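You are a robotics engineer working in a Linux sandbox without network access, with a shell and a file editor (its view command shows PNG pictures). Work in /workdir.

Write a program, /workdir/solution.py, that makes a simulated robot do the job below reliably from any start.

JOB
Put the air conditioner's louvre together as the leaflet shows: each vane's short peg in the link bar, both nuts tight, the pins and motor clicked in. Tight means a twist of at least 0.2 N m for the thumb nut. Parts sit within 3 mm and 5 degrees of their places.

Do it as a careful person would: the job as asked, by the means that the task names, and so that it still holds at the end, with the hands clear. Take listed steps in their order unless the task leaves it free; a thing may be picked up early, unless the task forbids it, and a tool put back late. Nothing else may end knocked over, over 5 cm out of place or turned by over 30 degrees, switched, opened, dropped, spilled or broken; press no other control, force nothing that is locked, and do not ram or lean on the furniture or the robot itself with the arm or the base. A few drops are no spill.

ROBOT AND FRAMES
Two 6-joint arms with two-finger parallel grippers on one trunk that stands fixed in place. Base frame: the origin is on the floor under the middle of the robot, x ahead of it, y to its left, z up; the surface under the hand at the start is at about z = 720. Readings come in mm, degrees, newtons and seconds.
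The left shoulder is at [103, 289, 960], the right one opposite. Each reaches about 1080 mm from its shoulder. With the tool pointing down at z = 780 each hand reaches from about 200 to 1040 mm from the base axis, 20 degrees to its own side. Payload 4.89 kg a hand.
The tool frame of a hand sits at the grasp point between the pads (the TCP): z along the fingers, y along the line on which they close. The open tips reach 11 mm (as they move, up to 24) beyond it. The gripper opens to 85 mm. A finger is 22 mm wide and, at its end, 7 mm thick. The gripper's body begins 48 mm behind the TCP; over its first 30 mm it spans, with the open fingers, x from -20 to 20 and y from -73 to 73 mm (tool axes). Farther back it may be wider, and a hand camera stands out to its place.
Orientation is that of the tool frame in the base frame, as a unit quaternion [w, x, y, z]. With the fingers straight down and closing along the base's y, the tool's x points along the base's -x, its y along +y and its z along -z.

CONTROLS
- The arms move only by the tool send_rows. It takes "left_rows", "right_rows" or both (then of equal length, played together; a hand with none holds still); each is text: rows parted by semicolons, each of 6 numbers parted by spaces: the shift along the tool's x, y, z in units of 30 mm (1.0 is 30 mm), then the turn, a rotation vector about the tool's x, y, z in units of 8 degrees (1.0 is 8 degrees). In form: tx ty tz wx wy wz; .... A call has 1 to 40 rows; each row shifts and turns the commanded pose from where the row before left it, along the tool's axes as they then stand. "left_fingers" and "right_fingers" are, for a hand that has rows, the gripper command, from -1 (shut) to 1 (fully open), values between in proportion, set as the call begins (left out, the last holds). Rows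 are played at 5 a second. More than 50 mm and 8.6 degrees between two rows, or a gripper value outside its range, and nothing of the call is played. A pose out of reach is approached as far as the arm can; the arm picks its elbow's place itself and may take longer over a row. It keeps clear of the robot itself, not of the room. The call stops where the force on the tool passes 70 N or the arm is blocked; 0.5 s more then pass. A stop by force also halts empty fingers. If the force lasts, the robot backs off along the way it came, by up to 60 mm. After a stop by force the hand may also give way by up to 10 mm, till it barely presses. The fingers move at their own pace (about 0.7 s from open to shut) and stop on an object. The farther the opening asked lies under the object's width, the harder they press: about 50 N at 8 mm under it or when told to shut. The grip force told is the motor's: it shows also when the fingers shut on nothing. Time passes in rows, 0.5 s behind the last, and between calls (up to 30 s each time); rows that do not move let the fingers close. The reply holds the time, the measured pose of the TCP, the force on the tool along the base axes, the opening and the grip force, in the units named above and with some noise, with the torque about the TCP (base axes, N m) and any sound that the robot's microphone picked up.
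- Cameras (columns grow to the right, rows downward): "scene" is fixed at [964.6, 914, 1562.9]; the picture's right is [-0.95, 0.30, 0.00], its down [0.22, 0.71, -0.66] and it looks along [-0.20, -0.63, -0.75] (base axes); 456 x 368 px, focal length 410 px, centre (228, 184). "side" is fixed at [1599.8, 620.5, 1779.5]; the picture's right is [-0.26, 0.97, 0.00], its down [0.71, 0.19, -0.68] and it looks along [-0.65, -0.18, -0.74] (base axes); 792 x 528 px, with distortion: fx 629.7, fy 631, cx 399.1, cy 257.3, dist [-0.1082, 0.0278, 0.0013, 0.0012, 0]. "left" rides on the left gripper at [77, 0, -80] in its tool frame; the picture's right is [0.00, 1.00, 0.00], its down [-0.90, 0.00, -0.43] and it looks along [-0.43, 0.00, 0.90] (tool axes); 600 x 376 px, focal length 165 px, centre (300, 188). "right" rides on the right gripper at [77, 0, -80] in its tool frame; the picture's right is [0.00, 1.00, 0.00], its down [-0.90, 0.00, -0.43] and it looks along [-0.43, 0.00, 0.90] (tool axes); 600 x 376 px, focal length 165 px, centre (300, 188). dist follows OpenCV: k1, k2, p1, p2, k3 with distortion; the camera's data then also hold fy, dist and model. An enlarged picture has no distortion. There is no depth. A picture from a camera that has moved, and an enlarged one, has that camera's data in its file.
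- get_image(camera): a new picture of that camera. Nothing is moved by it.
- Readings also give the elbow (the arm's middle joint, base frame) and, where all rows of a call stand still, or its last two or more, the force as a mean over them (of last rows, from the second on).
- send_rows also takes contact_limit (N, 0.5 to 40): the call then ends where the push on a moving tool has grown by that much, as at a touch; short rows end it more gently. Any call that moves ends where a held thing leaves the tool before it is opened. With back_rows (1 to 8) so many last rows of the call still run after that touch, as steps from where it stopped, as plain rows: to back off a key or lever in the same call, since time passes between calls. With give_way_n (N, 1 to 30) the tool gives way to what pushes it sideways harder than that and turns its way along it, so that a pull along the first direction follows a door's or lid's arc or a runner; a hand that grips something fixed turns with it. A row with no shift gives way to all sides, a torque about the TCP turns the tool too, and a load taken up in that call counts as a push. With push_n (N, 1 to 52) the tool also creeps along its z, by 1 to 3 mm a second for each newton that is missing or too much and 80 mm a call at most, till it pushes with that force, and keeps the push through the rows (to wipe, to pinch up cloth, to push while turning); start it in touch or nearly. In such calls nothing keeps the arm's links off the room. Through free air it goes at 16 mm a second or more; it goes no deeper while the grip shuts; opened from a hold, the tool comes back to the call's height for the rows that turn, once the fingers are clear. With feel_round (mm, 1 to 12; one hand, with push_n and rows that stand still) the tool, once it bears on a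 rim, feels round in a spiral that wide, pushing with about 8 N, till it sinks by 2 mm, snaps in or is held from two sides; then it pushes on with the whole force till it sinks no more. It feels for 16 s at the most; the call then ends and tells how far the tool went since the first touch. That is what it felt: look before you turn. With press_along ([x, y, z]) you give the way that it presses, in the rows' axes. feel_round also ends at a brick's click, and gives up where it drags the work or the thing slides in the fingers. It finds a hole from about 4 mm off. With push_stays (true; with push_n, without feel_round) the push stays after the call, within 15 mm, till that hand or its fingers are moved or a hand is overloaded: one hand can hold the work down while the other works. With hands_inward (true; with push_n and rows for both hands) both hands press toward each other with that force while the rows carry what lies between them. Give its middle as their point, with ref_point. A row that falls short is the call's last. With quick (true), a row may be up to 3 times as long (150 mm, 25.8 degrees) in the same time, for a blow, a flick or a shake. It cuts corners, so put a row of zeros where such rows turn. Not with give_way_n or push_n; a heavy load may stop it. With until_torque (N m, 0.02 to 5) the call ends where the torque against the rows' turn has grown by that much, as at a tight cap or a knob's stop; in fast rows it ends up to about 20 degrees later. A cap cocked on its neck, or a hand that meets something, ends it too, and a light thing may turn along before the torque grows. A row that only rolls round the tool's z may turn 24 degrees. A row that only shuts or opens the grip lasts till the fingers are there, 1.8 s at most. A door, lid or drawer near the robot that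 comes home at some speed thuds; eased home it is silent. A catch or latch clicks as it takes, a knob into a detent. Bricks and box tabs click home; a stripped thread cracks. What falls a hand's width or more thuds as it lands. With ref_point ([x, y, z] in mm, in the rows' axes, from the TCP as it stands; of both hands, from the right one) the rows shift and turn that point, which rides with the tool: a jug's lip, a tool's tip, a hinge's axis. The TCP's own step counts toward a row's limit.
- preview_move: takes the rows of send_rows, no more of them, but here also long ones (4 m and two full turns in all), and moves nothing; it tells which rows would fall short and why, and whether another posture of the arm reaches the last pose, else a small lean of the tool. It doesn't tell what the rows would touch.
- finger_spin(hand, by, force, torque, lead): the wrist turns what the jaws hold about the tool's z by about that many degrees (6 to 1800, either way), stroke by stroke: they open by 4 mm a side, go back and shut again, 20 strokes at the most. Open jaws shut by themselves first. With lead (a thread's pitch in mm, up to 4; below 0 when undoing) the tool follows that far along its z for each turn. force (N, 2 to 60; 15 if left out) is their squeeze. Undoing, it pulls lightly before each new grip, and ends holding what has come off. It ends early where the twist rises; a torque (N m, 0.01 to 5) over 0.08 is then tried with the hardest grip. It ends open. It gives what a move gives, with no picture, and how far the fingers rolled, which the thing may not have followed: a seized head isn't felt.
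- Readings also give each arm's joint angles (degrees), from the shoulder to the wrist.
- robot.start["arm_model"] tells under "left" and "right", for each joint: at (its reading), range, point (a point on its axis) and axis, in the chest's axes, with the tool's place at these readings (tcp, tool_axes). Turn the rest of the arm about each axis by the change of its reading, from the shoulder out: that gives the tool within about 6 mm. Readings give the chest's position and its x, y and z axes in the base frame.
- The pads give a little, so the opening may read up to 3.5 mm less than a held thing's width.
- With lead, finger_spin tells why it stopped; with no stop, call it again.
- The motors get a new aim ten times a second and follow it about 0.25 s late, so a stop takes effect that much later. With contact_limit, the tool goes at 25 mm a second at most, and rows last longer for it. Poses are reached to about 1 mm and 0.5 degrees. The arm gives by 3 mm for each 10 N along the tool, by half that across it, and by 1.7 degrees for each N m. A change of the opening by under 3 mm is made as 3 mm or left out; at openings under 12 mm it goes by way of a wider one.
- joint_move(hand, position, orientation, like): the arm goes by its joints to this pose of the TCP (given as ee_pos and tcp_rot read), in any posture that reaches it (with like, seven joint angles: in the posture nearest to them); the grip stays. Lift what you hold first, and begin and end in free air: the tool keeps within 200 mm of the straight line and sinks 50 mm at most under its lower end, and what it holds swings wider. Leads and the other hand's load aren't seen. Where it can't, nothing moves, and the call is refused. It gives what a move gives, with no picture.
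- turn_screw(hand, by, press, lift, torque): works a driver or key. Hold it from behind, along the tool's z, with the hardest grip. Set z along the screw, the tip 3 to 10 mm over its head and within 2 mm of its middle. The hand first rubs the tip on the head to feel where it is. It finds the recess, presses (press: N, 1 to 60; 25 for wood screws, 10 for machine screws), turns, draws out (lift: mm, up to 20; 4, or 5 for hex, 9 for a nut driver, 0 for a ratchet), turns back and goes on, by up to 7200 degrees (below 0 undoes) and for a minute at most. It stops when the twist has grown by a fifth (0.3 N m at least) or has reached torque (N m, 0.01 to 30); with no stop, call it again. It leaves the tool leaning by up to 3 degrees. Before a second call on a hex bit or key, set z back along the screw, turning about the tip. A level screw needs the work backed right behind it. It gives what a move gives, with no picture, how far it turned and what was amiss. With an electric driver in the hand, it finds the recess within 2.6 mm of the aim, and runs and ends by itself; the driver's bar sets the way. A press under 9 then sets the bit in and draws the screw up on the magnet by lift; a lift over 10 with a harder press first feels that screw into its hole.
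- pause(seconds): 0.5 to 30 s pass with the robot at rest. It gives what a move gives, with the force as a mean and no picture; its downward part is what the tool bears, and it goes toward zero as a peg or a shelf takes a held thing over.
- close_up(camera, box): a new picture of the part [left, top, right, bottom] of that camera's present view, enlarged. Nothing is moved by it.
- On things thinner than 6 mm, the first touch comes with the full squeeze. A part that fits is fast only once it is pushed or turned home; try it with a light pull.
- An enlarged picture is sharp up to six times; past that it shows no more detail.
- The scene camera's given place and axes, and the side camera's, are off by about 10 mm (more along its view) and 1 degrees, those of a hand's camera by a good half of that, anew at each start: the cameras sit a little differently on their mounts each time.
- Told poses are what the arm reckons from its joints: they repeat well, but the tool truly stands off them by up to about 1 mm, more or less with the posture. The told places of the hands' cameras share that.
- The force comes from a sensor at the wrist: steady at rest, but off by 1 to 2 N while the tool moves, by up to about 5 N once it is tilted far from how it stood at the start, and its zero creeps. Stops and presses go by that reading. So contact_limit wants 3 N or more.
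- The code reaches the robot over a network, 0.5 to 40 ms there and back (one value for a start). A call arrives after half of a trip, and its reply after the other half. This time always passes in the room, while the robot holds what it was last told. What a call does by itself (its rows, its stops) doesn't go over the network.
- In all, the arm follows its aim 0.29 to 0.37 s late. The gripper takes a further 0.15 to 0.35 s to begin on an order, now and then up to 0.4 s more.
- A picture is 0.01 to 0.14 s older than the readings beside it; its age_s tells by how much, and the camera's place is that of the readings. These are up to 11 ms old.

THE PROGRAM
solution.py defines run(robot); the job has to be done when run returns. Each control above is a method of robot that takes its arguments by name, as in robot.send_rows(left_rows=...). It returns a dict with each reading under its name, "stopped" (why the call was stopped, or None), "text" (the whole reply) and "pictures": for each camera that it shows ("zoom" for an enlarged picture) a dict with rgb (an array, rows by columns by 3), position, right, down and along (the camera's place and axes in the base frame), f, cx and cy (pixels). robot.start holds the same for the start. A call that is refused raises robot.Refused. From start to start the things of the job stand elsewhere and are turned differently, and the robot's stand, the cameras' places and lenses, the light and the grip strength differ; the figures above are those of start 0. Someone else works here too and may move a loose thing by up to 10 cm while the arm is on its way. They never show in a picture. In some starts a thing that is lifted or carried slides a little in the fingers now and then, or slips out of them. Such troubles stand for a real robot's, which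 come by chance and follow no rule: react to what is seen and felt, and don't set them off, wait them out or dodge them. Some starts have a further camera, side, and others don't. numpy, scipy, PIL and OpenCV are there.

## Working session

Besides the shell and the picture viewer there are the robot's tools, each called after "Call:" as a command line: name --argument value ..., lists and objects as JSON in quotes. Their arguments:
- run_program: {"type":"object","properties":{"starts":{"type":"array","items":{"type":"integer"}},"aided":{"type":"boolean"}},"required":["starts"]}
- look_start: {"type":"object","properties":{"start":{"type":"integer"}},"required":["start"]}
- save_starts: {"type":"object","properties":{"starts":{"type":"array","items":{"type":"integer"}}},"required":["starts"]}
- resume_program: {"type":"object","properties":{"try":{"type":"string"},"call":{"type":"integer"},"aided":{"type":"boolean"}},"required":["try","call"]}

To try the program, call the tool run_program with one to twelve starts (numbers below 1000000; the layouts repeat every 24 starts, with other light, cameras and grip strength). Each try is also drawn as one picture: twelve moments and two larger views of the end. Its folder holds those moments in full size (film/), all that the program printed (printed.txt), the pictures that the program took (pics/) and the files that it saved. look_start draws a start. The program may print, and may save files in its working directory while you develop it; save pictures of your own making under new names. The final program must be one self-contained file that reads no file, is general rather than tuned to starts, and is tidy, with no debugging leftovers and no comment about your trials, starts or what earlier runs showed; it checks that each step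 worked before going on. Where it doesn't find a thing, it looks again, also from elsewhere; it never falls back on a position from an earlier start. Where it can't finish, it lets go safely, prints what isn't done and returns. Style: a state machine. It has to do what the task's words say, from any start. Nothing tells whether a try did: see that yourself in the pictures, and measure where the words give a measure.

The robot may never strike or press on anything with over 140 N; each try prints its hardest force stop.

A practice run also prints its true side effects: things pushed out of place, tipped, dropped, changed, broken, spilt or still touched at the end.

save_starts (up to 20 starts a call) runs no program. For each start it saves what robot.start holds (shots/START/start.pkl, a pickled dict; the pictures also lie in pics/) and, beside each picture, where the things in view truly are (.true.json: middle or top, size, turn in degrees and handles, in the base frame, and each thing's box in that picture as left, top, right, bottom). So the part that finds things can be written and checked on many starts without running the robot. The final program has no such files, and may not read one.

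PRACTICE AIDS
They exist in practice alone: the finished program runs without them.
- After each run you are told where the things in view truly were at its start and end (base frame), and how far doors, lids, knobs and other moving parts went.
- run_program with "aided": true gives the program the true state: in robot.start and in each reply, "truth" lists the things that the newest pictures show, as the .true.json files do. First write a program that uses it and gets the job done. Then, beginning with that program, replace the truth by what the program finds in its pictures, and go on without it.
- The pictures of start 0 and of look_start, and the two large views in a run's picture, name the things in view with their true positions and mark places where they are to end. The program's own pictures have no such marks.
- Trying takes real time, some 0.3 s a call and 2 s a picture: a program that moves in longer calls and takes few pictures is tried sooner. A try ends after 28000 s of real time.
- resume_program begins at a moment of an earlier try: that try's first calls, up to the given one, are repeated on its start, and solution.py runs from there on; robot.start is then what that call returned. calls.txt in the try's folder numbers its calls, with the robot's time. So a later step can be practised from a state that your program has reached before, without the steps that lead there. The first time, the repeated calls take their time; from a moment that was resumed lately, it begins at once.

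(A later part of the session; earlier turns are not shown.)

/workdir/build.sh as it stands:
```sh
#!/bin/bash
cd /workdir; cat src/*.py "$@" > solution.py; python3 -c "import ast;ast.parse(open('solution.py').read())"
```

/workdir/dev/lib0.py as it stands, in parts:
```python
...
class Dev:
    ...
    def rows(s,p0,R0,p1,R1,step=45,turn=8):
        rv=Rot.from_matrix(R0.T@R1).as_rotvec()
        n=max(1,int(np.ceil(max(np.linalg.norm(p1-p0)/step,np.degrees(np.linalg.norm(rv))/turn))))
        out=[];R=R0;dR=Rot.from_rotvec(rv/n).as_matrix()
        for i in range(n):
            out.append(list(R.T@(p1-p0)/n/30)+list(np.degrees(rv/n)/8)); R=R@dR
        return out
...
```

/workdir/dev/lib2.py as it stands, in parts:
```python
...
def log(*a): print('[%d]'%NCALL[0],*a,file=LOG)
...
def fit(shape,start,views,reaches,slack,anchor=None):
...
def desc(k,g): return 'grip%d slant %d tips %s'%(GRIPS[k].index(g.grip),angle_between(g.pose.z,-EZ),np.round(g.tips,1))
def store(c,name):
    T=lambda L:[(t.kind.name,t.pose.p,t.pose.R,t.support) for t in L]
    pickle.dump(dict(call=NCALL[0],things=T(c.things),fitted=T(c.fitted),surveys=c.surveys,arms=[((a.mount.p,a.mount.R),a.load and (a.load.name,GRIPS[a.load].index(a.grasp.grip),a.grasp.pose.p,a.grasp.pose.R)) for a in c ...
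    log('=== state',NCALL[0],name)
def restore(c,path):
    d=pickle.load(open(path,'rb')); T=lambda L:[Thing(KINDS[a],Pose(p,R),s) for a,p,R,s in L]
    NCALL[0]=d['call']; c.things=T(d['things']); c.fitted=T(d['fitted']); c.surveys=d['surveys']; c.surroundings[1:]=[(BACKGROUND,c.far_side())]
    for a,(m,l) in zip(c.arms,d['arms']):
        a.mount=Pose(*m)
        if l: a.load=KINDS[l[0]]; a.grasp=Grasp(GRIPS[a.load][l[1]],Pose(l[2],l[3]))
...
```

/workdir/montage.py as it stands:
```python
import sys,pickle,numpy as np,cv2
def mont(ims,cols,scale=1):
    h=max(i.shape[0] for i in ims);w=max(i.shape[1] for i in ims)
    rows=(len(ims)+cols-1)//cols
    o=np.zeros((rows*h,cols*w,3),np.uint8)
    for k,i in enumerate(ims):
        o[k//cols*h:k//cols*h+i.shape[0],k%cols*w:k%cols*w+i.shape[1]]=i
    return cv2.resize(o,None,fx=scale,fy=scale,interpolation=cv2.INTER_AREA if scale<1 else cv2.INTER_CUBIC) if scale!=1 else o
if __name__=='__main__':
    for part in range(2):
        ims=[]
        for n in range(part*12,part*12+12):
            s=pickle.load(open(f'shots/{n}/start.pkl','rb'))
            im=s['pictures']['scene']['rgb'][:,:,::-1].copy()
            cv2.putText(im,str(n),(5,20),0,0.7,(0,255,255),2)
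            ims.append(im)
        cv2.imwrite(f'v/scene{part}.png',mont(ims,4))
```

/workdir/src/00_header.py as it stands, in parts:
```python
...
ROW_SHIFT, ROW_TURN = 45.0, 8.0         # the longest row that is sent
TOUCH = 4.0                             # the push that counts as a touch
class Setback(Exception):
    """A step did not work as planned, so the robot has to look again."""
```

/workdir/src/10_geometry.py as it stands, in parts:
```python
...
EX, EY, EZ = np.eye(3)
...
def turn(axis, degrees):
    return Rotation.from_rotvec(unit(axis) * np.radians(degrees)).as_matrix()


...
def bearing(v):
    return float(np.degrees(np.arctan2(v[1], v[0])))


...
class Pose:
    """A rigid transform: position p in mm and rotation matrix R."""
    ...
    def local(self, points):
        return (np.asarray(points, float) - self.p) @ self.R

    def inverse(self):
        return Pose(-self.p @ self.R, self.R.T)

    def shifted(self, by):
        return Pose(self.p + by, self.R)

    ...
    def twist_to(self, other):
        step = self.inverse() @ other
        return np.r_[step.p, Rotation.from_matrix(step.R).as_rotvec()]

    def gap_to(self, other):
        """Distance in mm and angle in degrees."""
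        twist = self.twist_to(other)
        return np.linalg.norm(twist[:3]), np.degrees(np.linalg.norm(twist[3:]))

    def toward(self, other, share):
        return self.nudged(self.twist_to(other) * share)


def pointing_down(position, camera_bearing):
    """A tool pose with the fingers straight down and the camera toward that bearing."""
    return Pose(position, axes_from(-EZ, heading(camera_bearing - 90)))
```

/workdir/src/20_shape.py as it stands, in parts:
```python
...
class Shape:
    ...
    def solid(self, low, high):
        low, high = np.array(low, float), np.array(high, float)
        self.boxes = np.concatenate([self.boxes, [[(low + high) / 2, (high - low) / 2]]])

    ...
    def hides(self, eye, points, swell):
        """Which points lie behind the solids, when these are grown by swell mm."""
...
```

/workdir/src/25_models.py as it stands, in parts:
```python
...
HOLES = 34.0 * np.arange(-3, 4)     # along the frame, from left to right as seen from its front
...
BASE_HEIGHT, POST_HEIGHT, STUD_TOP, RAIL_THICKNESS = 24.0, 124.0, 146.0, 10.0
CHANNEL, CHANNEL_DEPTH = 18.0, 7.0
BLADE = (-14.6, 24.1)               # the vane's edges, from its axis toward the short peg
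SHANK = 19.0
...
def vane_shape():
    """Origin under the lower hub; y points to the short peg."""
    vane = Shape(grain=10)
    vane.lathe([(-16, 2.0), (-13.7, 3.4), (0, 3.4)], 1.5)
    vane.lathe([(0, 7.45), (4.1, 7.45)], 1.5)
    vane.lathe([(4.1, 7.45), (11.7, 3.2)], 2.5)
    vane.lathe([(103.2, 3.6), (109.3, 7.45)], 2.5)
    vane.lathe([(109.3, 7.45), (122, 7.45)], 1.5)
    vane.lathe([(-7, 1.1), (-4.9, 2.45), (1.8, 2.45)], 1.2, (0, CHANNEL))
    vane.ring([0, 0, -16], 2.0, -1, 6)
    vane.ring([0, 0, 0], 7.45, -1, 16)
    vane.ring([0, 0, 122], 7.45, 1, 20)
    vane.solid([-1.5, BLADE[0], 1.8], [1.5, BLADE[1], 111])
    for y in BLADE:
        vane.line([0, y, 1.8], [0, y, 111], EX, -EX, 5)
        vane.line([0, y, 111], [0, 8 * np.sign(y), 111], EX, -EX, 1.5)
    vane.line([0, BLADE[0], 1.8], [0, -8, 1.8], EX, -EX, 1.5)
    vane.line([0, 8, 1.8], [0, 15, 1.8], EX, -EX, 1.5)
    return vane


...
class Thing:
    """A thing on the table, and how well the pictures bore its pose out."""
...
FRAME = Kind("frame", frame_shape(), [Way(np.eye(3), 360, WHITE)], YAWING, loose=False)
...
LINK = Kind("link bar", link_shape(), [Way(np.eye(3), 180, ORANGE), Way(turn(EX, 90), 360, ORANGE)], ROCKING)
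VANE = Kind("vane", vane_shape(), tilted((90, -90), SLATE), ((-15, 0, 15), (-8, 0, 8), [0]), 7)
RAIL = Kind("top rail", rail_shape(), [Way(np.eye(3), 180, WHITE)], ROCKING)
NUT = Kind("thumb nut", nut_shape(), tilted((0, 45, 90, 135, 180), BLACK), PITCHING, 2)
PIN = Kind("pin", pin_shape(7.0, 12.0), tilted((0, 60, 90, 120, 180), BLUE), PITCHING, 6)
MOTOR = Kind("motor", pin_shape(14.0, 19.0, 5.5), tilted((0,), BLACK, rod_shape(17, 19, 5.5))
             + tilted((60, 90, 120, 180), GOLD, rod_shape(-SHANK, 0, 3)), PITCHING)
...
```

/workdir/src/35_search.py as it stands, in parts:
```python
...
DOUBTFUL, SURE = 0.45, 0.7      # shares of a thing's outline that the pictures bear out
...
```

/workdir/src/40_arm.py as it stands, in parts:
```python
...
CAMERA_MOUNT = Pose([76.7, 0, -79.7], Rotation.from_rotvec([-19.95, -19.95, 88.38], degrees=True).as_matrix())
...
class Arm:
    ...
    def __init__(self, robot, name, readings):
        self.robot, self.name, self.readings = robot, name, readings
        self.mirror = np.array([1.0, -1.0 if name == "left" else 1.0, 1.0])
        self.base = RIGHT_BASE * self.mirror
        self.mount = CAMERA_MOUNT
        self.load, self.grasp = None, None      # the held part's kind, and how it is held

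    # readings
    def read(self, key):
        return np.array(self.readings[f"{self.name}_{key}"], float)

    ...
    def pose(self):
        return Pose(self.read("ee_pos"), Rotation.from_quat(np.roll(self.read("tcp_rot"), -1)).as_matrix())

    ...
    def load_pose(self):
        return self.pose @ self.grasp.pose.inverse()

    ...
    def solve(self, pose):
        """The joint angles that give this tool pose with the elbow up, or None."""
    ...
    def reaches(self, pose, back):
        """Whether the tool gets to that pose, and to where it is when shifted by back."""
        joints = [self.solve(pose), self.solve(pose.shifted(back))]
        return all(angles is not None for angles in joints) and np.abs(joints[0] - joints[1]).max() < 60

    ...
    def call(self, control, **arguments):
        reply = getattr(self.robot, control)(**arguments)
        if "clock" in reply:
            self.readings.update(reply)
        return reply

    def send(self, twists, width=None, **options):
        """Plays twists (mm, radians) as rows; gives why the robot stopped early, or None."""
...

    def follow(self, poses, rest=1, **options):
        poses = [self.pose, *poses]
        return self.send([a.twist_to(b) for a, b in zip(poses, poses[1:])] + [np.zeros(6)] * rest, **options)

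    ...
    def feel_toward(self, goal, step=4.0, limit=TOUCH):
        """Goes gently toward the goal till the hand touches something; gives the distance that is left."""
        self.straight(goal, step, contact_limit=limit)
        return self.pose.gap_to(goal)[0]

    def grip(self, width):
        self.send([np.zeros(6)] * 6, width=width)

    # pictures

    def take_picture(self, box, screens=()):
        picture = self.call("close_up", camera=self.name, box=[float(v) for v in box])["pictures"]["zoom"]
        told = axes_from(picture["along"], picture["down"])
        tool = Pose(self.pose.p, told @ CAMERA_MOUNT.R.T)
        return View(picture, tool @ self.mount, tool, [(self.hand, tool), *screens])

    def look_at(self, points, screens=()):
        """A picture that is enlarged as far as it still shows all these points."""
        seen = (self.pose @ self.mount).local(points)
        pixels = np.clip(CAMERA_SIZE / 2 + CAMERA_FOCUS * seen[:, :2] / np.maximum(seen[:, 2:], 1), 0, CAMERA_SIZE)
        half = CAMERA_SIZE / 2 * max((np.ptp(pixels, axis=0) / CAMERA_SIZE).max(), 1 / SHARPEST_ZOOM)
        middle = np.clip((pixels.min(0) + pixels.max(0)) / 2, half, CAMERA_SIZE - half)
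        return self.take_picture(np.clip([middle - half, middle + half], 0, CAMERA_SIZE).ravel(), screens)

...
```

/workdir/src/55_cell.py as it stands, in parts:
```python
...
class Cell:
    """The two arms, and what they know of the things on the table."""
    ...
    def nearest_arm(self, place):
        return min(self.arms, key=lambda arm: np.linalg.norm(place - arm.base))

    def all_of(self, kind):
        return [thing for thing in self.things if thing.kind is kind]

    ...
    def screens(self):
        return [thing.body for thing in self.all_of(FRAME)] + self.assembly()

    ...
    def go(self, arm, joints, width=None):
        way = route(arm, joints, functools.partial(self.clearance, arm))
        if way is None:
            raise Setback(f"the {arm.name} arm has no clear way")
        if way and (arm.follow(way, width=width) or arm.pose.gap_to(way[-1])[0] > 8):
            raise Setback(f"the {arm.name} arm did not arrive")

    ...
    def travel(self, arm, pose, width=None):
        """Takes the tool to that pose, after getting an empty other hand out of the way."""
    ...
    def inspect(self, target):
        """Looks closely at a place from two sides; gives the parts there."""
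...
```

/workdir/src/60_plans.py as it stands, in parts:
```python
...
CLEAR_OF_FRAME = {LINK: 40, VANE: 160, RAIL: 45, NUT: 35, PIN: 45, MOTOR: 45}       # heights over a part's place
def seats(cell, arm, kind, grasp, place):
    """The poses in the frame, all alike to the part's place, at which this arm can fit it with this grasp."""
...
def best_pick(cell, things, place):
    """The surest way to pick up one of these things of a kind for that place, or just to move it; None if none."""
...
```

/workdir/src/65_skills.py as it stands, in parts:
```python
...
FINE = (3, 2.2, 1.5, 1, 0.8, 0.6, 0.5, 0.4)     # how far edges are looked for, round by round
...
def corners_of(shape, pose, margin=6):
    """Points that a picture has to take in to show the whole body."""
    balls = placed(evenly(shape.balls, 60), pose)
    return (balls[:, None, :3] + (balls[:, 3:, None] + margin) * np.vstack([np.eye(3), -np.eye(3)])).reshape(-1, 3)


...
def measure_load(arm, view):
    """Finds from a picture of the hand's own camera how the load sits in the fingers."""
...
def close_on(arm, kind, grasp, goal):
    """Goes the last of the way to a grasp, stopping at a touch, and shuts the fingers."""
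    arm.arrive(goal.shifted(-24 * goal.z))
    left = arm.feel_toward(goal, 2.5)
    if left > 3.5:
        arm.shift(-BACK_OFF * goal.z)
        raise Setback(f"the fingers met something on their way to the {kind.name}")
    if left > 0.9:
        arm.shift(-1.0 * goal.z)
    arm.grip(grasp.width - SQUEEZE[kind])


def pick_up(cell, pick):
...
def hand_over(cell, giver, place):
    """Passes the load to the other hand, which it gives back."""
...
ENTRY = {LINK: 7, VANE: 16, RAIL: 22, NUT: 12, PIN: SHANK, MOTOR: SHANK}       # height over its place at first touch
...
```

```bash
cd /workdir && cat > f.py <<'E'
import sys,glob
from montage import *
run=sorted(glob.glob('runs/*'))[-1] if sys.argv[1]=='-' else glob.glob('runs/'+sys.argv[1]+'*')[0]
ids=[i for p in sys.argv[2].split(',') for i in (range(int(p.split('-')[0]),int(p.split('-')[1])+1) if '-' in p else [int(p)])]
ims=[cv2.imread(run+'/fits/%03d.jpg'%i) for i in ids]; ims=[i for i in ims if i is not None]
cv2.imwrite('v/a.png',mont(ims,int(sys.argv[3]) if len(sys.argv)>3 else 3,float(sys.argv[4]) if len(sys.argv)>4 else .8))
E
sed -n '14,130p' runs/013_start36/log.txt | cut -c1-190; tail -1 runs/013_start36/log.txt; python3 f.py - 1-16 4 0.7
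```

```text
[26] r send_r 5  [524.2   8.7 934.4] w85.2 F [ 0.2 -0.4  0.1]  
[27] pick left grip0 slant 0 tips [0.  0.  5.7] 55 18.644873919552936 [535.86  -7.56 746.79]
[28] r send_r 17  [ 420.5 -459.3 1000.9] w85.2 F [ 0.2  0.2 -0.2]  
[29] l send_r 31 {'left_fingers': 0.2941176470588236} [537.   -7.  819.9] w55.2 F [ 0.  -0.2 -0.3]  
[30]    fit#1 pick_up link bar q0.95 d [-0.37  0.5  -0.53] [0.05 0.19 0.09]
[31] l send_r 3  [535.8  -6.5 793.8] w55.2 F [ 0.1 -0.1  0.5]  
[32] l send_r 3  [535.7  -6.6 792.4] w55.2 F [-0.2 -0.1  0.4]  
[33] l send_r 3  [535.6  -7.5 794. ] w55.2 F [0.2 0.  0. ]  
[34] l send_r 3  [535.7  -6.7 793.9] w55.2 F [ 0.5 -0.6  0.1]  
[35] l send_r 11 {'contact_limit': 4.0} [535.9  -6.5 768.4] w55.2 F [-0.1 -0.4  0.2]  
[36] l send_r 2  [535.8  -6.7 769.7] w55.2 F [ 0.1 -0.7  0.3]  
[37] l send_r 6 {'left_fingers': -0.1623529411764706} [535.8  -6.7 769.8] w42.0 F [ 0.4 -0.7  0. ]  
[38] l send_r 6  [535.5  -6.5 789.1] w42.0 F [ 0.4 -0.4 -0.6]  
[39] l send_r 5  [534.5  -7.1 834.2] w42.0 F [ 0.1  0.2 -1.1]  
[40]    fit#2 measure_load link bar q0.94 d [-0.29 -0.03 -0.24] [0.02 0.61 0.01]
[40] === state 40 picked
[41] l send_r 26  [759.5 220.9 812.9] w42.0 F [ 0.4 -0.9 -0.3]  
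[42]    fit#3 measure_load link bar q0.91 d [0.08 0.07 0.12] [ 0.   -0.48 -0.01]
[42]    fit#4 line_up frame q0.90 d [ 0.21 -0.95 -0.09] [-0.07 -0.03 -0.11]
[43] l send_r 3  [758.1 219.2 784.2] w42.0 F [ 0.3 -0.5  0.2]  
[44] l send_r 3  [758.1 219.2 784.4] w42.0 F [ 0.1 -0.4  0.2]  
[45] l send_r 3  [758.5 220.4 785.2] w42.0 F [-0.4 -0.5  0.3]  
[46] l send_r 3  [758.3 219.2 785.3] w42.0 F [-0.1 -0.4 -0.2]  
[47] l send_r 3  [758.4 220.3 784.2] w42.0 F [-0.1 -0.8  0. ]  
[48] l send_r 3  [758.2 219.1 784.1] w42.0 F [-0.6 -0.4 -0.2]  
[49] l send_r 3  [758.6 220.1 785. ] w42.0 F [-0.1 -0.2 -0.4]  
[50] l send_r 3  [758.6 220.1 784.9] w42.0 F [-0.2 -0.2 -0.7]  
[51]    fit#5 measure_load link bar q0.95 d [ 0.03  0.06 -0.03] [-0.    0.06  0.  ]
[51]    fit#6 line_up frame q0.88 d [ 0.21 -0.13 -0.06] [-0.05 -0.02 -0.02]
[52] l send_r 3  [758.3 219.2 780.9] w42.0 F [-0.4 -0.1  0. ]  
[53] l send_r 3  [758.3 219.3 779.9] w42.0 F [-0.3 -0.5 -0.1]  
[54] l send_r 3  [758.1 219.2 781. ] w42.0 F [-0.3  0.1  0.2]  
[55] l send_r 3  [758.6 220.2 780.8] w42.0 F [-0.3  0.   0.1]  
[56] l send_r 3  [758.  219.3 780.6] w42.0 F [-0.4  0.  -0.2]  
[56] === state 56 lined up
[57] l send_r 8 {'contact_limit': 4.0} [758.5 219.1 777.5] w42.0 F [ 0.2 -0.2  0.3] STOP stopped in row 4 (left hand): the force on the tool changed by as much as was asked; the commanded po
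[57] height left [-0.01 -0.45  5.92]
[58] l pause 1 {'seconds': 0.5} [758.6 219.1 777.6] w42.0 F [ 0.2 -0.1  0.1]  
[59] l send_r 6 {'left_fingers': 0.22352941176470598} [758.6 219.1 777.6] w52.1 F [ 0.1 -0.2  0. ]  
[60] l send_r 7  [758.9 218.9 827. ] w52.1 F [-0.5 -0.8 -0.3]  
[61]    fit#7 put link bar q0.89 d [ 0.25  0.17 -1.72] [-0.57 -0.09 -0.28]
[62] l send_r 3  [758.2 219.5 887.5] w52.1 F [-0.2  0.  -0.6]  
[62] === state 62 fitted
[63] l send_r 9  [859.4 508.6 907.8] w52.1 F [-0.4 -0.9  0.1]  
[65] l send_r 5  [854.7 426.8 918.2] w52.1 F [ 0.1  0.5 -0.5]  
[66] pick left grip2 slant 89 tips [  9.5  -0.1 -12.8] 20 37.437432405896956 [851.85 514.37 733.24]
[67] l send_r 12 {'left_fingers': -0.5294117647058824} [791.6 525.1 799.9] w19.9 F [-0.2 -0.5  0. ]  
[68]    fit#8 pick_up vane q0.97 d [ 0.58 -0.14 -0.15] [-0.22  0.13  0.02]
[69] l send_r 3  [790.9 524.8 774.7] w19.9 F [-0.1  0.3  0.2]  
[70] l send_r 3  [791.4 523.2 773.9] w19.9 F [ 0.2 -0.3  0. ]  
[71] l send_r 3  [791.  524.6 774.9] w19.9 F [ 0.1 -0.5  0. ]  
[72] l send_r 3  [791.1 524.6 773.9] w19.9 F [ 0.  -0.7  0. ]  
[73] l send_r 11 {'contact_limit': 4.0} [790.8 525.  750.5] w19.9 F [-0.2 -0.1  0.3]  
[74] l send_r 6 {'left_fingers': -0.9811764705882353} [790.7 524.9 749.5] w6.7 F [-0.1  0.1 -0.1]  
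[75] l send_r 6  [790.4 524.7 769.9] w6.7 F [ 0.3 -0.3 -0.8]  
[76] l send_r 4  [790.2 524.3 815.1] w6.7 F [ 0.  -0.6 -0.4]  
[77]    fit#9 measure_load vane q0.88 d [ 1.31 -0.44 -0.52] [-2.52 -3.49  1.1 ]
[77] === state 77 picked
[78] l send_r 40  [504.  -22.8 895.6] w6.7 F [-2.3 -1.6  1.9]  
[79] r send_r 33 {'right_fingers': 0.2164705882352942} [524.6 -67.1 853.4] w52.3 F [-0.7  2.  -1.1]  
[80]    fit#10 hand_over vane q0.97 d [-0.49  1.06 -1.07] [-0.24  2.85 -0.84]
[81] r send_r 3  [531.5 -40.6 845. ] w52.3 F [-1.   1.7 -1.8]  
[82] r send_r 3  [530.9 -39.1 844.8] w52.3 F [-0.7  2.  -0.7]  
[83] r send_r 3  [530.9 -39.1 844.9] w52.3 F [-0.8  1.8 -0.7]  
[84] r send_r 3  [530.3 -40.2 845. ] w52.3 F [-0.8  1.9 -1. ]  
[85] r send_r 11 {'contact_limit': 4.0} [535.9 -16.7 837.9] w52.3 F [-0.5  2.2 -1. ]  
[86] r send_r 2  [535.6 -17.8 838.5] w52.3 F [-0.9  2.2 -1.1]  
[87] r send_r 6 {'right_fingers': -0.23058823529411754} [535.4 -17.9 838.4] w39.1 F [-0.5  2.1 -0.7]  
[88] l send_r 6 {'left_fingers': -0.5341176470588236} [504.4 -22.7 896. ] w19.7 F [-1.3 -1.7  3. ]  
[89] l send_r 6  [493.8  22.4 913.8] w19.9 F [-1.5 -1.6  1.4]  
[90] l send_r 15  [417.7 458.9 997.3] w19.9 F [ 0.2 -0.5  0.5]  
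[91]    fit#11 measure_load vane q1.00 d [ 2.25 -0.38 -0.89] [ 0.46 -2.6  -0.51]
[91] passed grip4 slant 137 tips [-9.5  4.4 62.7]
[91] === state 91 passed
[92] r send_r 30  [519.8 -51.5 831.1] w38.9 F [ 0.1  2.3 -1.5]  
[93] l send_r 14 {'left_fingers': 0.2164705882352942} [522.6  57.  867.5] w52.1 F [-2.1 -1.   1.2]  
[94]    fit#12 hand_over vane q0.85 d [-2.02 -1.01  1.22] [-1.15  2.54 -0.88]
[95] l send_r 3  [519.1  30.7 858.9] w52.1 F [-2.2 -1.1  1.2]  
[96] l send_r 3  [519.1  30.8 858.9] w52.1 F [-2.2 -1.   1.3]  
[97] l send_r 11 {'contact_limit': 4.0} [518.9   9.1 849.5] w52.1 F [-2.1 -0.3  1.7]  
[98] l send_r 6 {'left_fingers': -0.23058823529411754} [518.9   9.3 849.5] w38.9 F [-2.2 -0.4  1.6]  
[99] r send_r 6 {'right_fingers': 0.2164705882352942} [519.6 -51.5 831.2] w52.1 F [-0.5  2.5 -1.1]  
[100] r send_r 6  [519.3 -98.1 849.1] w52.1 F [-0.6  2.6 -1.3]  
[101] r send_r 13  [ 417.5 -458.4  999.9] w52.1 F [ 0.8  0.2 -0.1]  
[102]    fit#13 measure_load vane q0.95 d [-0.9  -0.1   1.37] [ 0.2   0.75 -3.45]
[102] passed grip0 slant 0 tips [-0.6  4.7 87.4]
[102] === state 102 passed
[103] l send_r 36  [ 847.4  166.8 1015.2] w38.9 F [ 0.1  0.1 -0.6]  
[104]    fit#14 measure_load vane q0.96 d [ 0.5   0.01 -0.22] [ 0.04 -0.29 -0.36]
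[104]    fit#15 line_up frame q0.89 d [ 0.5  -0.95 -0.01] [-0.03  0.01  0.01]
[105] l send_r 6  [847.9 167.6 876.7] w38.9 F [ 0.8 -0.6 -0.4]  
[106] l send_r 3  [847.1 169.3 875.6] w38.9 F [ 0.  -0.4 -0.6]  
[107] l send_r 3  [848.4 168.9 876.8] w38.9 F [ 0.  -0.5 -0.8]  
[108] l send_r 3  [848.4 168.9 876.8] w38.9 F [ 0.1 -0.4 -0.6]  
[109] l send_r 3  [847.  168.4 875.6] w38.9 F [ 0.2 -0.6 -0.5]  
[110] l send_r 3  [847.9 167.8 876.5] w38.9 F [-0.1 -0.4 -0.6]  
[111] l send_r 3  [847.3 169.2 875.1] w38.9 F [ 0.3 -0.6 -0.3]  
[112] l send_r 3  [848.5 168.9 877.3] w38.9 F [-0.4 -0.6 -0.6]  
[113]    fit#16 measure_load vane q0.94 d [ 1.1  -0.27 -0.15] [0.7  2.99 0.03]
[113]    fit#17 line_up frame q0.91 d [-1.27  0.41 -0.  ] [-0.07 -0.09 -0.01]
[114] l send_r 3  [848.2 167.9 871.5] w38.9 F [0.  0.  0.1]  
[115] l send_r 3  [848.1 167.  872.7] w38.9 F [-0.2 -0.2 -0.3]  
[116] l send_r 3  [848.4 167.8 871.4] w38.9 F [ 0.1 -0.3 -0.1]  
[117] l send_r 3  [848.5 168.  872.5] w38.9 F [ 0.  -0.3  0.3]  
[118] l send_r 3  [847.9 166.9 872.5] w38.9 F [ 0.1 -0.3 -0.2]  
[119] l send_r 3  [848.5 167.8 871.5] w38.9 F [ 0.1 -0.4  0.1]  
[120] l send_r 3  [848.5 168.1 872.4] w38.9 F [ 0.2 -0.4  0. ]  
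[121] l send_r 3  [848.5 168.1 872.3] w38.9 F [ 0.1 -0.8  0.1]  
[121] === state 121 lined up
[122] l send_r 12 {'contact_limit': 4.0} [848.4 167.9 869. ] w38.9 F [ 0.  -0.3  0.3] STOP stopped in row 5 (left hand): the force on the tool changed by as much as was asked; the commanded 
[122] height left [ 0.11  0.11 14.88]
[123] l pause 1 {'seconds': 0.5} [848.5 167.9 869. ] w38.9 F [ 0.4 -0.2  0.1]  
[124] l send_r 6 {'left_fingers': 0.1505882352941177} [848.5 167.9 869. ] w48.7 F [ 0.3 -0.2 -0.1]  
[125] l send_r 7  [848.6 167.9 919. ] w48.7 F [ 0.  -0.1 -0.5]  
[126]    fit#18 put vane q0.30 d [-0.07  0.95  0.04] [-1.22  0.41  1.1 ]
[127] l send_r 3  [848.  167.9 979.2] w48.7 F [ 0.2 -0.3 -0.2]  
[127] === state 127 fitted
[187] wall 490 cpu 29
```

View /workdir/v/a.png

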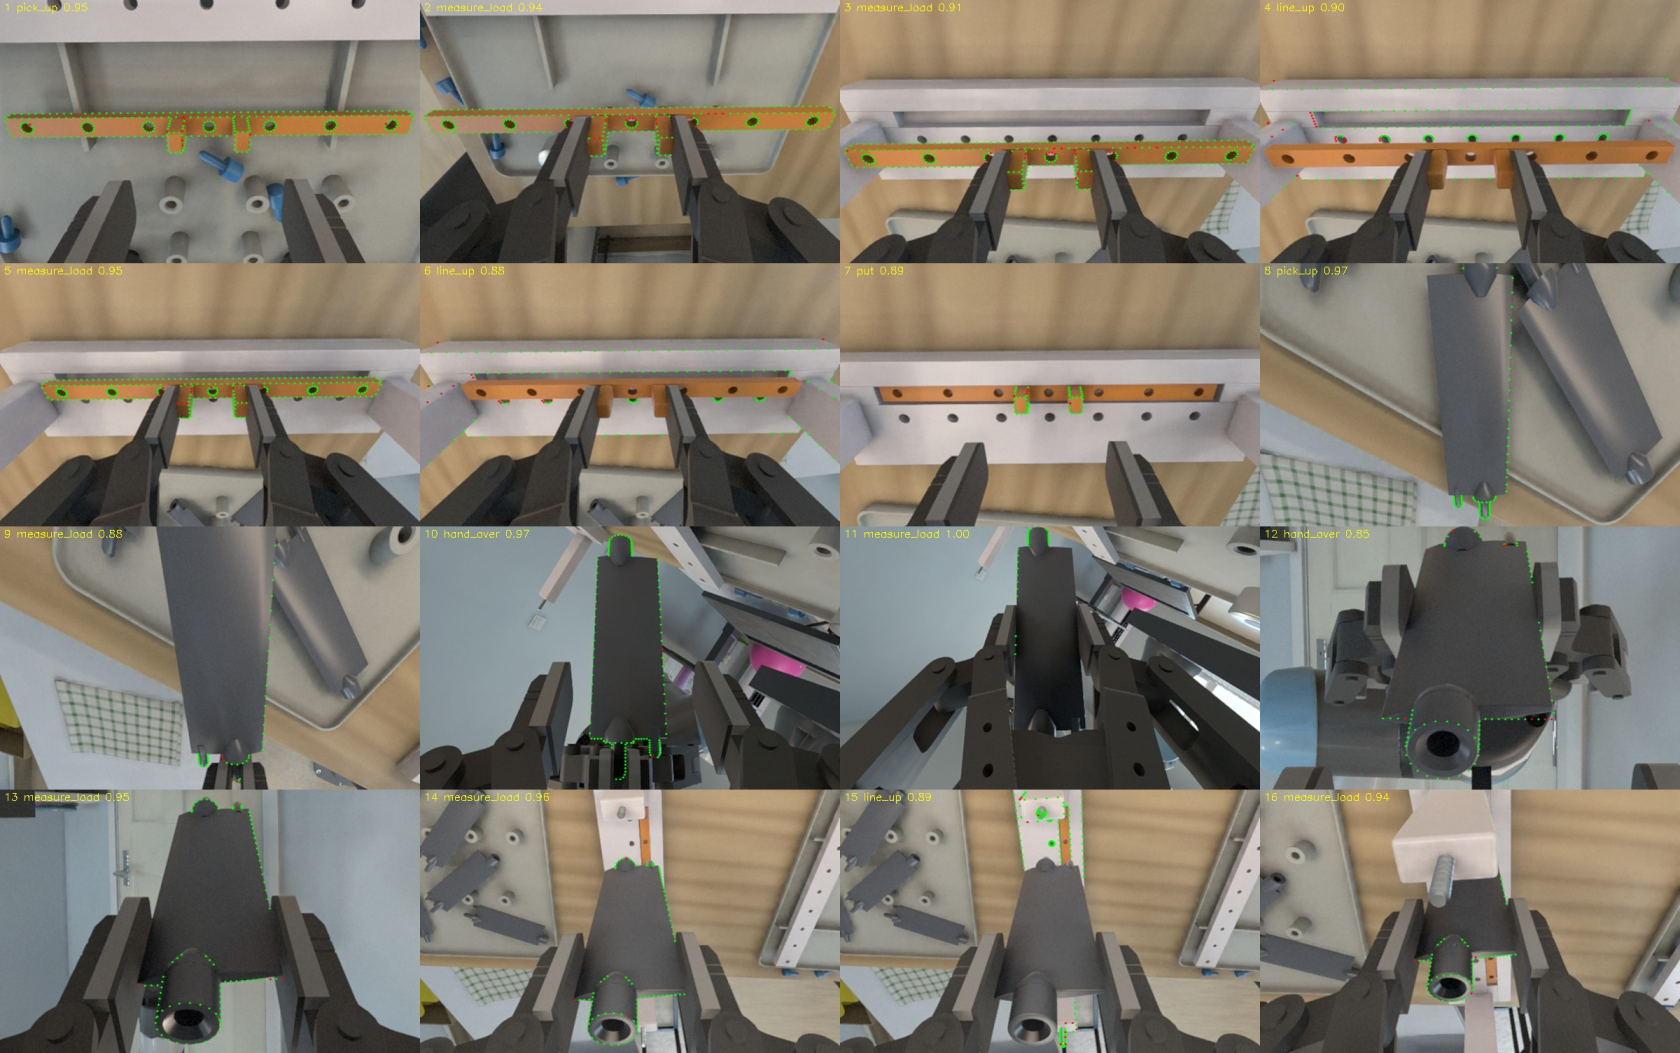

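```bash
cd /workdir && cat > dev/e10.py <<'E'
def main(robot):
    c=Cell(robot); a=c.arms[0]; c.travel(a,pointing_down([800,250,950],200))
    def step(v,rest=2,n=1):
        p=a.pose; v=np.array(v,float); a.send([np.r_[v@p.R/n,0,0,0]]*n+[np.zeros(6)]*rest); return a.pose.p-p.p
    print('zero',[step([0,0,0]).round(1).tolist() for i in range(4)],a.readings['left_ee_pos'],a.readings['left_tcp_rot'],a.readings['left_joint angles'])
    for d in(.1,-.1,.3,-.3): print('y',d,[round(step([0,d,0])[1],2) for i in range(5)])
    print('alt .5',[round(step([0,.5*(-1)**i,0])[1],2) for i in range(6)])
    print('alt 3',[round(step([0,3*(-1)**i,0])[1],2) for i in range(4)])
    print('alt 3 slow',[round(step([0,3*(-1)**i,0],4,5)[1],2) for i in range(4)])
    for i in range(4):
        q=a.joints; print('down 5',step([0,0,-5]),a.joints-q)
    r=a.call('pause',seconds=2); print(a.pose.p, step([0,0,0])); print(r['text'])
E
./build.sh dev/lib2.py dev/e10.py
```

```text
(no output)
```

Call:
run_program --starts '[36]'

```text
start 36: the program ran to its end; ended at 65 s after 46 calls; force stops 0; side effects: none; picture: runs/014_start36/film.png
truly, at the start (base frame, mm): louvre frame middle [771.0, 234.0, 805.0], turned 142.0 degrees; link bar middle [536.0, -8.0, 748.0], turned -47.0 degrees; louvre vane middle [1090.0, 421.0, 733.0], turned 45.0 degrees; louvre vane middle [948.0, 423.0, 740.0], turned 129.0 degrees; louvre vane middle [854.0, 444.0, 730.0], turned 115.0 degrees; louvre vane middle [1000.0, 360.0, 743.0], turned 139.0 degrees; louvre vane middle [856.0, 513.0, 733.0], turned 135.0 degrees; louvre vane middle [979.0, 530.0, 732.0], turned 48.0 degrees; louvre vane middle [1074.0, 379.0, 742.0], turned 103.0 degrees; top rail middle [584.0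, 37.0, 741.0], turned -47.0 degrees; thumb nut middle [486.0, -146.0, 734.0], turned 38.0 degrees; thumb nut middle [397.0, -46.0, 734.0], turned -5.0 degrees; pivot pin middle [367.0, 39.0, 731.0], turned -59.0 degrees; pivot pin middle [516.0, -35.0, 731.0], turned -170.0 degrees; pivot pin middle [397.0, 100.0, 727.0], turned 154.0 degrees; pivot pin middle [436.0, 147.0, 727.0], turned 129.0 degrees
truly, at the end (base frame, mm): louvre frame middle [771.0, 234.0, 805.0], turned 142.0 degrees; link bar middle [536.0, -8.0, 748.0], turned -47.0 degrees; louvre vane middle [1090.0, 421.0, 733.0], turned 45.0 degrees; louvre vane middle [948.0, 423.0, 740.0], turned 129.0 degrees; louvre vane middle [854.0, 444.0, 730.0], turned 115.0 degrees; louvre vane middle [1000.0, 360.0, 743.0], turned 139.0 degrees; louvre vane middle [856.0, 513.0, 733.0], turned 135.0 degrees; louvre vane middle [979.0, 530.0, 732.0], turned 48.0 degrees; louvre vane middle [1074.0, 379.0, 742.0], turned 103.0 degrees; top rail middle [584.0, 37.0, 741.0], turned -47.0 degrees; thumb nut middle [486.0, -146.0, 734.0], turned 38.0 degrees; thumb nut middle [397.0, -46.0, 734.0], turned -5.0 degrees; pivot pin middle [367.0, 39.0, 731.0], turned -59.0 degrees; pivot pin middle [516.0, -35.0, 731.0], turned -170.0 degrees; pivot pin middle [397.0, 100.0, 727.0], turned 154.0 degrees; pivot pin middle [436.0, 147.0, 727.0], turned 129.0 degrees
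zero [[-0.2, 0.3, 0.3], [0.0, -0.1, 0.0], [0.0, 0.0, 0.0], [0.0, 0.0, 0.0]] [799.1, 250.1, 949.8] [0.0, -0.172, 0.985, 0.0] [2.8, 39.0, 0.0, 65.6, 104.5, 90.0, 22.5]
y 0.1 [0.0, 0.0, 0.0, 0.0, 0.0]
y -0.1 [0.0, 0.0, 0.1, 0.0, 0.0]
y 0.3 [0.0, 0.8, 0.0, 0.0, 0.0]
y -0.3 [0.0, 0.0, 0.0, 0.0, -1.3]
alt .5 [0.0, 0.0, 0.0, 0.0, 0.0, 0.0]
alt 3 [3.3, -3.0, 3.5, -3.3]
alt 3 slow [3.0, -3.2, 3.2, -3.1]
down 5 [ 0.2  0.  -5.5] [0.  0.2 0.5 0.7 0.  0. ]
down 5 [ 0.1  0.  -4.6] [0.  0.2 0.4 0.5 0.  0. ]
down 5 [ 0.   0.  -5.5] [0.  0.2 0.4 0.7 0.  0. ]
down 5 [ 0.1 -0.1 -4.1] [0.  0.2 0.4 0.5 0.  0. ]
[799.9 250.  930.7] [0. 0. 0.]
clock: 63.8
left_ee_pos: [799.9, 250.0, 930.7]
left_tcp_rot: [0.0, -0.172, 0.985, 0.0]
left_ft_force: [-0.1, -0.8, 0.1]
left_mean force: [-0.04, -0.98, 0.04]
left_wrist_torque: [0.11, 0.0, 0.0]
left_grip_width: 85.2
left_gripper_force: 0.1
left_joint angles: [2.8, 39.8, 0.0, 67.1, 106.8, 90.0, 22.5]
left_elbow: [330.7, 399.9, 1286.0]
right_ee_pos: [417.8, -458.0, 998.2]
right_tcp_rot: [0.001, 0.382, 0.924, 0.0]
right_ft_force: [-0.1, 0.1, 0.4]
right_mean force: [-0.13, 0.1, 0.31]
right_wrist_torque: [-0.02, -0.03, 0.0]
right_grip_width: 85.2
right_gripper_force: 0.0
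right_joint angles: [-27.9, -19.1, 0.0, 127.2, 108.1, 90.0, 17.0]
right_elbow: [-60.0, -348.9, 1362.1]
chest position: [-0.1, -0.0, 960.0]
chest axes: [[1.0, 0.0, 0.0], [0.0, 1.0, 0.0], [0.0, 0.0, 1.0]]
```

```bash
cd /workdir && cat runs/014_start36/printed.txt; grep -m2 STOP runs/013_start36/log.txt | cut -c1-400; tail -1 runs/014_start36/log.txt
```

```text
zero [[-0.2, 0.3, 0.3], [0.0, -0.1, 0.0], [0.0, 0.0, 0.0], [0.0, 0.0, 0.0]] [799.1, 250.1, 949.8] [0.0, -0.172, 0.985, 0.0] [2.8, 39.0, 0.0, 65.6, 104.5, 90.0, 22.5]
y 0.1 [0.0, 0.0, 0.0, 0.0, 0.0]
y -0.1 [0.0, 0.0, 0.1, 0.0, 0.0]
y 0.3 [0.0, 0.8, 0.0, 0.0, 0.0]
y -0.3 [0.0, 0.0, 0.0, 0.0, -1.3]
alt .5 [0.0, 0.0, 0.0, 0.0, 0.0, 0.0]
alt 3 [3.3, -3.0, 3.5, -3.3]
alt 3 slow [3.0, -3.2, 3.2, -3.1]
down 5 [ 0.2  0.  -5.5] [0.  0.2 0.5 0.7 0.  0. ]
down 5 [ 0.1  0.  -4.6] [0.  0.2 0.4 0.5 0.  0. ]
down 5 [ 0.   0.  -5.5] [0.  0.2 0.4 0.7 0.  0. ]
down 5 [ 0.1 -0.1 -4.1] [0.  0.2 0.4 0.5 0.  0. ]
[799.9 250.  930.7] [0. 0. 0.]
clock: 63.8
left_ee_pos: [799.9, 250.0, 930.7]
left_tcp_rot: [0.0, -0.172, 0.985, 0.0]
left_ft_force: [-0.1, -0.8, 0.1]
left_mean force: [-0.04, -0.98, 0.04]
left_wrist_torque: [0.11, 0.0, 0.0]
left_grip_width: 85.2
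left_gripper_force: 0.1
left_joint angles: [2.8, 39.8, 0.0, 67.1, 106.8, 90.0, 22.5]
left_elbow: [330.7, 399.9, 1286.0]
right_ee_pos: [417.8, -458.0, 998.2]
right_tcp_rot: [0.001, 0.382, 0.924, 0.0]
right_ft_force: [-0.1, 0.1, 0.4]
right_mean force: [-0.13, 0.1, 0.31]
right_wrist_torque: [-0.02, -0.03, 0.0]
right_grip_width: 85.2
right_gripper_force: 0.0
right_joint angles: [-27.9, -19.1, 0.0, 127.2, 108.1, 90.0, 17.0]
right_elbow: [-60.0, -348.9, 1362.1]
chest position: [-0.1, -0.0, 960.0]
chest axes: [[1.0, 0.0, 0.0], [0.0, 1.0, 0.0], [0.0, 0.0, 1.0]]
[57] l send_r 8 {'contact_limit': 4.0} [758.5 219.1 777.5] w42.0 F [ 0.2 -0.2  0.3] STOP stopped in row 4 (left hand): the force on the tool changed by as much as was asked; the commanded pose now lies on the row's line, as far along as the tool got 
[122] l send_r 12 {'contact_limit': 4.0} [848.4 167.9 869. ] w38.9 F [ 0.  -0.3  0.3] STOP stopped in row 5 (left hand): the force on the tool changed by as much as was asked; the commanded pose now lies on the row's line, as far along as the tool got 
[46] wall 51 cpu 1
```

```bash
cd /workdir && python3 - <<'E'
p='src/25_models.py'; s=open(p).read()
s=s.replace("    vane.solid([-1.5, BLADE[0], 1.8], [1.5, BLADE[1], 111])\n","    vane.solid([-0.3, BLADE[0], 1.8], [0.3, BLADE[1], 111])\n    vane.solid([-1.8, BLADE[0] + 7, 4], [1.8, BLADE[1] - 7, 109])\n")
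s=s.replace("CHANNEL, CHANNEL_DEPTH = 18.0, 7.0","CHANNEL, CHANNEL_DEPTH = 18.0, 8.0")
open(p,'w').write(s)
p='src/40_arm.py'; s=open(p).read()
s=s.replace("        self.mount = CAMERA_MOUNT\n","        self.mount = CAMERA_MOUNT\n        self.aim = self.pose                    # the commanded pose, from which the next rows start\n")
s=s.replace('''            self.readings.update(reply)
        return reply''','''            self.readings.update(reply)
        return reply''')
a=s.index("    def follow(self"); b=s.index("    # pictures")
s=s[:a]+'''    def follow(self, poses, rest=0, **options):
        """Plays the poses as rows. The arm stands a little off its aim at random, so the aim is averaged."""
        poses = [self.aim, *poses]
        stopped = self.send([a.twist_to(b) for a, b in zip(poses, poses[1:])] + [np.zeros(6)] * rest, **options)
        lost = stopped or max(poses[-1].gap_to(self.pose)) > 1.8
        self.aim = self.pose if lost else poses[-1].toward(self.pose, 0.25)
        return stopped

    def straight(self, goal, step=ROW_SHIFT, **options):
        distance, angle = self.aim.gap_to(goal)
        count = int(max(distance / step, angle / ROW_TURN)) + 1
        return self.follow([self.aim.toward(goal, (i + 1) / count) for i in range(count)], **options)

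    def shift(self, by, step=ROW_SHIFT, **options):
        return self.straight(self.aim.shifted(by), step, **options)

    def arrive(self, goal, step=25.0):
        """Goes straight to the goal through free air, and makes sure that it is there."""
        for _ in range(3):
            if self.straight(goal, step, rest=1):
                raise Setback(f"the {self.name} hand met something")
            if self.pose.gap_to(goal)[0] < 1.2:
                return
        if self.pose.gap_to(goal)[0] > 2:
            raise Setback(f"the {self.name} hand falls short")

    def feel_toward(self, goal, step=3.0, limit=TOUCH):
        """Goes gently toward the goal till the hand touches something; gives the distance that is left."""
        return self.pose.gap_to(goal)[0] if self.straight(goal, step, contact_limit=limit) else 0.0

    def grip(self, width):
        self.send([np.zeros(6)] * 4, width=width)

'''+s[b:]
open(p,'w').write(s)
p='src/55_cell.py'; s=open(p).read()
s=s.replace("arm.follow(way, width=width)","arm.follow(way, 1, width=width)")
open(p,'w').write(s)
p='src/65_skills.py'; s=open(p).read()
s=s.replace("    if left > 0.9:\n","    if left:\n")
a=s.index("ENTRY = ")
s=s[:a]+'''ENTRY = {LINK: CHANNEL_DEPTH, VANE: 16, RAIL: 22, NUT: 12, PIN: SHANK, MOTOR: SHANK}      # height at the first touch


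def measure_frame(cell, view, near):
    """Renews the frame's pose from what the picture shows of it, or of the rail on it, round the pose near."""
    guide = next((part for part in cell.fitted if part.kind is RAIL), Thing(FRAME, Pose()))
    pose, quality = fit(guide.kind.shape, cell.frame.pose @ guide.pose, [view], FINE, (3, 3, 0.15, 0.03, 0.03, 1), near)
    if quality < DOUBTFUL:
        raise Setback(f"the {guide.kind.name} is not where it was")
    cell.frame.pose = Pose(pose.p, turn(EZ, bearing(pose.x))) @ Pose(guide.pose.p, turn(EZ, bearing(guide.pose.x))).inverse()


def lookout(cell, arm, seat):
    """Where the load hangs, from its seat, while the camera sees it and the seat: over it, or else beside it."""
    frame, height = cell.frame.pose, ENTRY[arm.load] + 7
    for aside in (0, -65, 70) if arm.load is VANE else ():
        offset = aside * frame.y + (height + 12 * bool(aside)) * EZ
        tool = (frame @ seat @ arm.grasp.pose).shifted(offset)
        marks = (frame @ seat).p + np.array([8 * EZ, offset])
        if arm.reaches(tool, 130 * EZ) and not any(
                shape.hides(at.local(tool(CAMERA_MOUNT.p)), at.local(marks), 2).any() for shape, at in cell.screens()):
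            return offset
    return height * EZ


def line_up(cell, arm, place):
    """Brings the load to just over its place; gives the pose in which it is to end."""
    kind = arm.load
    seat = min(seats(cell, arm, kind, arm.grasp, place),
               key=lambda pose: abs(arm.solve(cell.frame.pose @ pose @ arm.grasp.pose)[5]))
    low = lookout(cell, arm, seat)
    cell.travel(arm, (cell.frame.pose @ seat @ arm.grasp.pose).shifted([*low[:2], CLEAR_OF_FRAME[kind]]))
    for offset in (low, (ENTRY[kind] + 2) * EZ):
        target = cell.frame.pose @ seat
        region = np.vstack([corners_of(kind.shape, arm.load_pose), corners_of(kind.shape, target, 35)])
        view = arm.look_at(region, cell.screens())
        measure_load(arm, view)
        view.screens.append((kind.shape, arm.load_pose))
        measure_frame(cell, view, target)
        target = cell.frame.pose @ seat
        arm.arrive((target @ arm.grasp.pose).shifted(offset))
    return target
'''
open(p,'w').write(s)
E
cat > dev/e9.py <<'E'
PL={LINK:Pose([0,18,-2]),RAIL:Pose([0,0,124])}
def fetch(c,kind,place):
    for t in sorted(c.all_of(kind),key=lambda t:np.linalg.norm(t.middle-c.nearest_arm(t.middle).base)-500*t.support):
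        P,_=c.inspect(t.middle); P=[p for p in P if p.kind is kind]
        p=P and best_pick(c,P,place)
        log('inspected',t.middle,len(P),bool(p))
        if p: break
    log('pick',p.arm.name,desc(kind,p.grasp),p.opening,p.cost,p.thing.middle)
    pick_up(c,p); a=p.arm; store(c,'picked')
    while not seats(c,a,kind,a.grasp,place):
        a=hand_over(c,a,place); log('passed',desc(kind,a.grasp)); store(c,'passed')
    return a
def put(c,a,place,extra=3):
    kind=a.load; target=line_up(c,a,place); store(c,'lined up'); log('off',target.local(a.load_pose.p))
    a.feel_toward((target@a.grasp.pose).shifted(-extra*EZ),2,12); log('height left',target.local(a.load_pose.p))
    if target.local(a.load_pose.p)[2]>3:
        a.send([np.zeros(6)]*2,push_n=10,feel_round=3); a.aim=a.pose; log('height left',target.local(a.load_pose.p))
    a.grip(a.width+10); a.load=None; c.fitted.append(Thing(kind,place)); a.shift(50*EZ,10)
    v=a.look_at(corners_of(kind.shape,target,30),c.screens()); fit(kind.shape,target,[v],FINE,(2,2,2,2,2,3)); a.shift(60*EZ); store(c,'fitted')
def main(robot):
    c=Cell(robot); restore(c,'/workdir/runs/013_start36/state_102.pkl'); c.fitted[0].pose=PL[LINK]
    put(c,c.arms[0],Pose([HOLES[0],0,0]))
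    for x in HOLES[1:3]:
        put(c,fetch(c,VANE,Pose([x,0,0])),Pose([x,0,0]))
E
./build.sh dev/lib2.py dev/e9.py
```

```text
(no output)
```

Call:
resume_program --try "runs/013_start36" --call 102

```text
start 36: the program ran to its end; ended at 377 s after 86 calls; force stops 0; side effects: none; picture: runs/015_start36/film.png
truly, at the start (base frame, mm): louvre frame middle [771.0, 234.0, 805.0], turned 142.0 degrees; link bar middle [536.0, -8.0, 748.0], turned -47.0 degrees; louvre vane middle [1090.0, 421.0, 733.0], turned 45.0 degrees; louvre vane middle [948.0, 423.0, 740.0], turned 129.0 degrees; louvre vane middle [854.0, 444.0, 730.0], turned 115.0 degrees; louvre vane middle [1000.0, 360.0, 743.0], turned 139.0 degrees; louvre vane middle [856.0, 513.0, 733.0], turned 135.0 degrees; louvre vane middle [979.0, 530.0, 732.0], turned 48.0 degrees; louvre vane middle [1074.0, 379.0, 742.0], turned 103.0 degrees; top rail middle [584.0, 37.0, 741.0], turned -47.0 degrees; thumb nut middle [486.0, -146.0, 734.0], turned 38.0 degrees; thumb nut middle [397.0, -46.0, 734.0], turned -5.0 degrees; pivot pin middle [367.0, 39.0, 731.0], turned -59.0 degrees; pivot pin middle [516.0, -35.0, 731.0], turned -170.0 degrees; pivot pin middle [397.0, 100.0, 727.0], turned 154.0 degrees; pivot pin middle [436.0, 147.0, 727.0], turned 129.0 degrees
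truly, at the end (base frame, mm): louvre frame middle [771.0, 234.0, 805.0], turned 142.0 degrees; link bar middle [760.0, 220.0, 748.0], turned 142.0 degrees; louvre vane middle [1090.0, 421.0, 733.0], turned 45.0 degrees; louvre vane middle [800.0, 100.0, 727.0], turned 29.0 degrees; louvre vane middle [821.0, 189.0, 797.0], turned 143.0 degrees; louvre vane middle [1000.0, 360.0, 743.0], turned 139.0 degrees; louvre vane middle [848.0, 168.0, 797.0], turned 143.0 degrees; louvre vane middle [979.0, 530.0, 732.0], turned 48.0 degrees; louvre vane middle [1074.0, 379.0, 742.0], turned 103.0 degrees; top rail middle [584.0, 37.0, 741.0], turned -47.0 degrees; thumb nut middle [486.0, -146.0, 734.0], turned 38.0 degrees; thumb nut middle [397.0, -46.0, 734.0], turned -5.0 degrees; pivot pin middle [367.0, 39.0, 731.0], turned -59.0 degrees; pivot pin middle [516.0, -35.0, 731.0], turned -170.0 degrees; pivot pin middle [397.0, 100.0, 727.0], turned 154.0 degrees; pivot pin middle [436.0, 147.0, 727.0], turned 129.0 degrees
CRASH Setback('the left arm did not arrive') go:1216 < travel:1229 < line_up:1570 < put:1645 < main:1655 < run:1626
```

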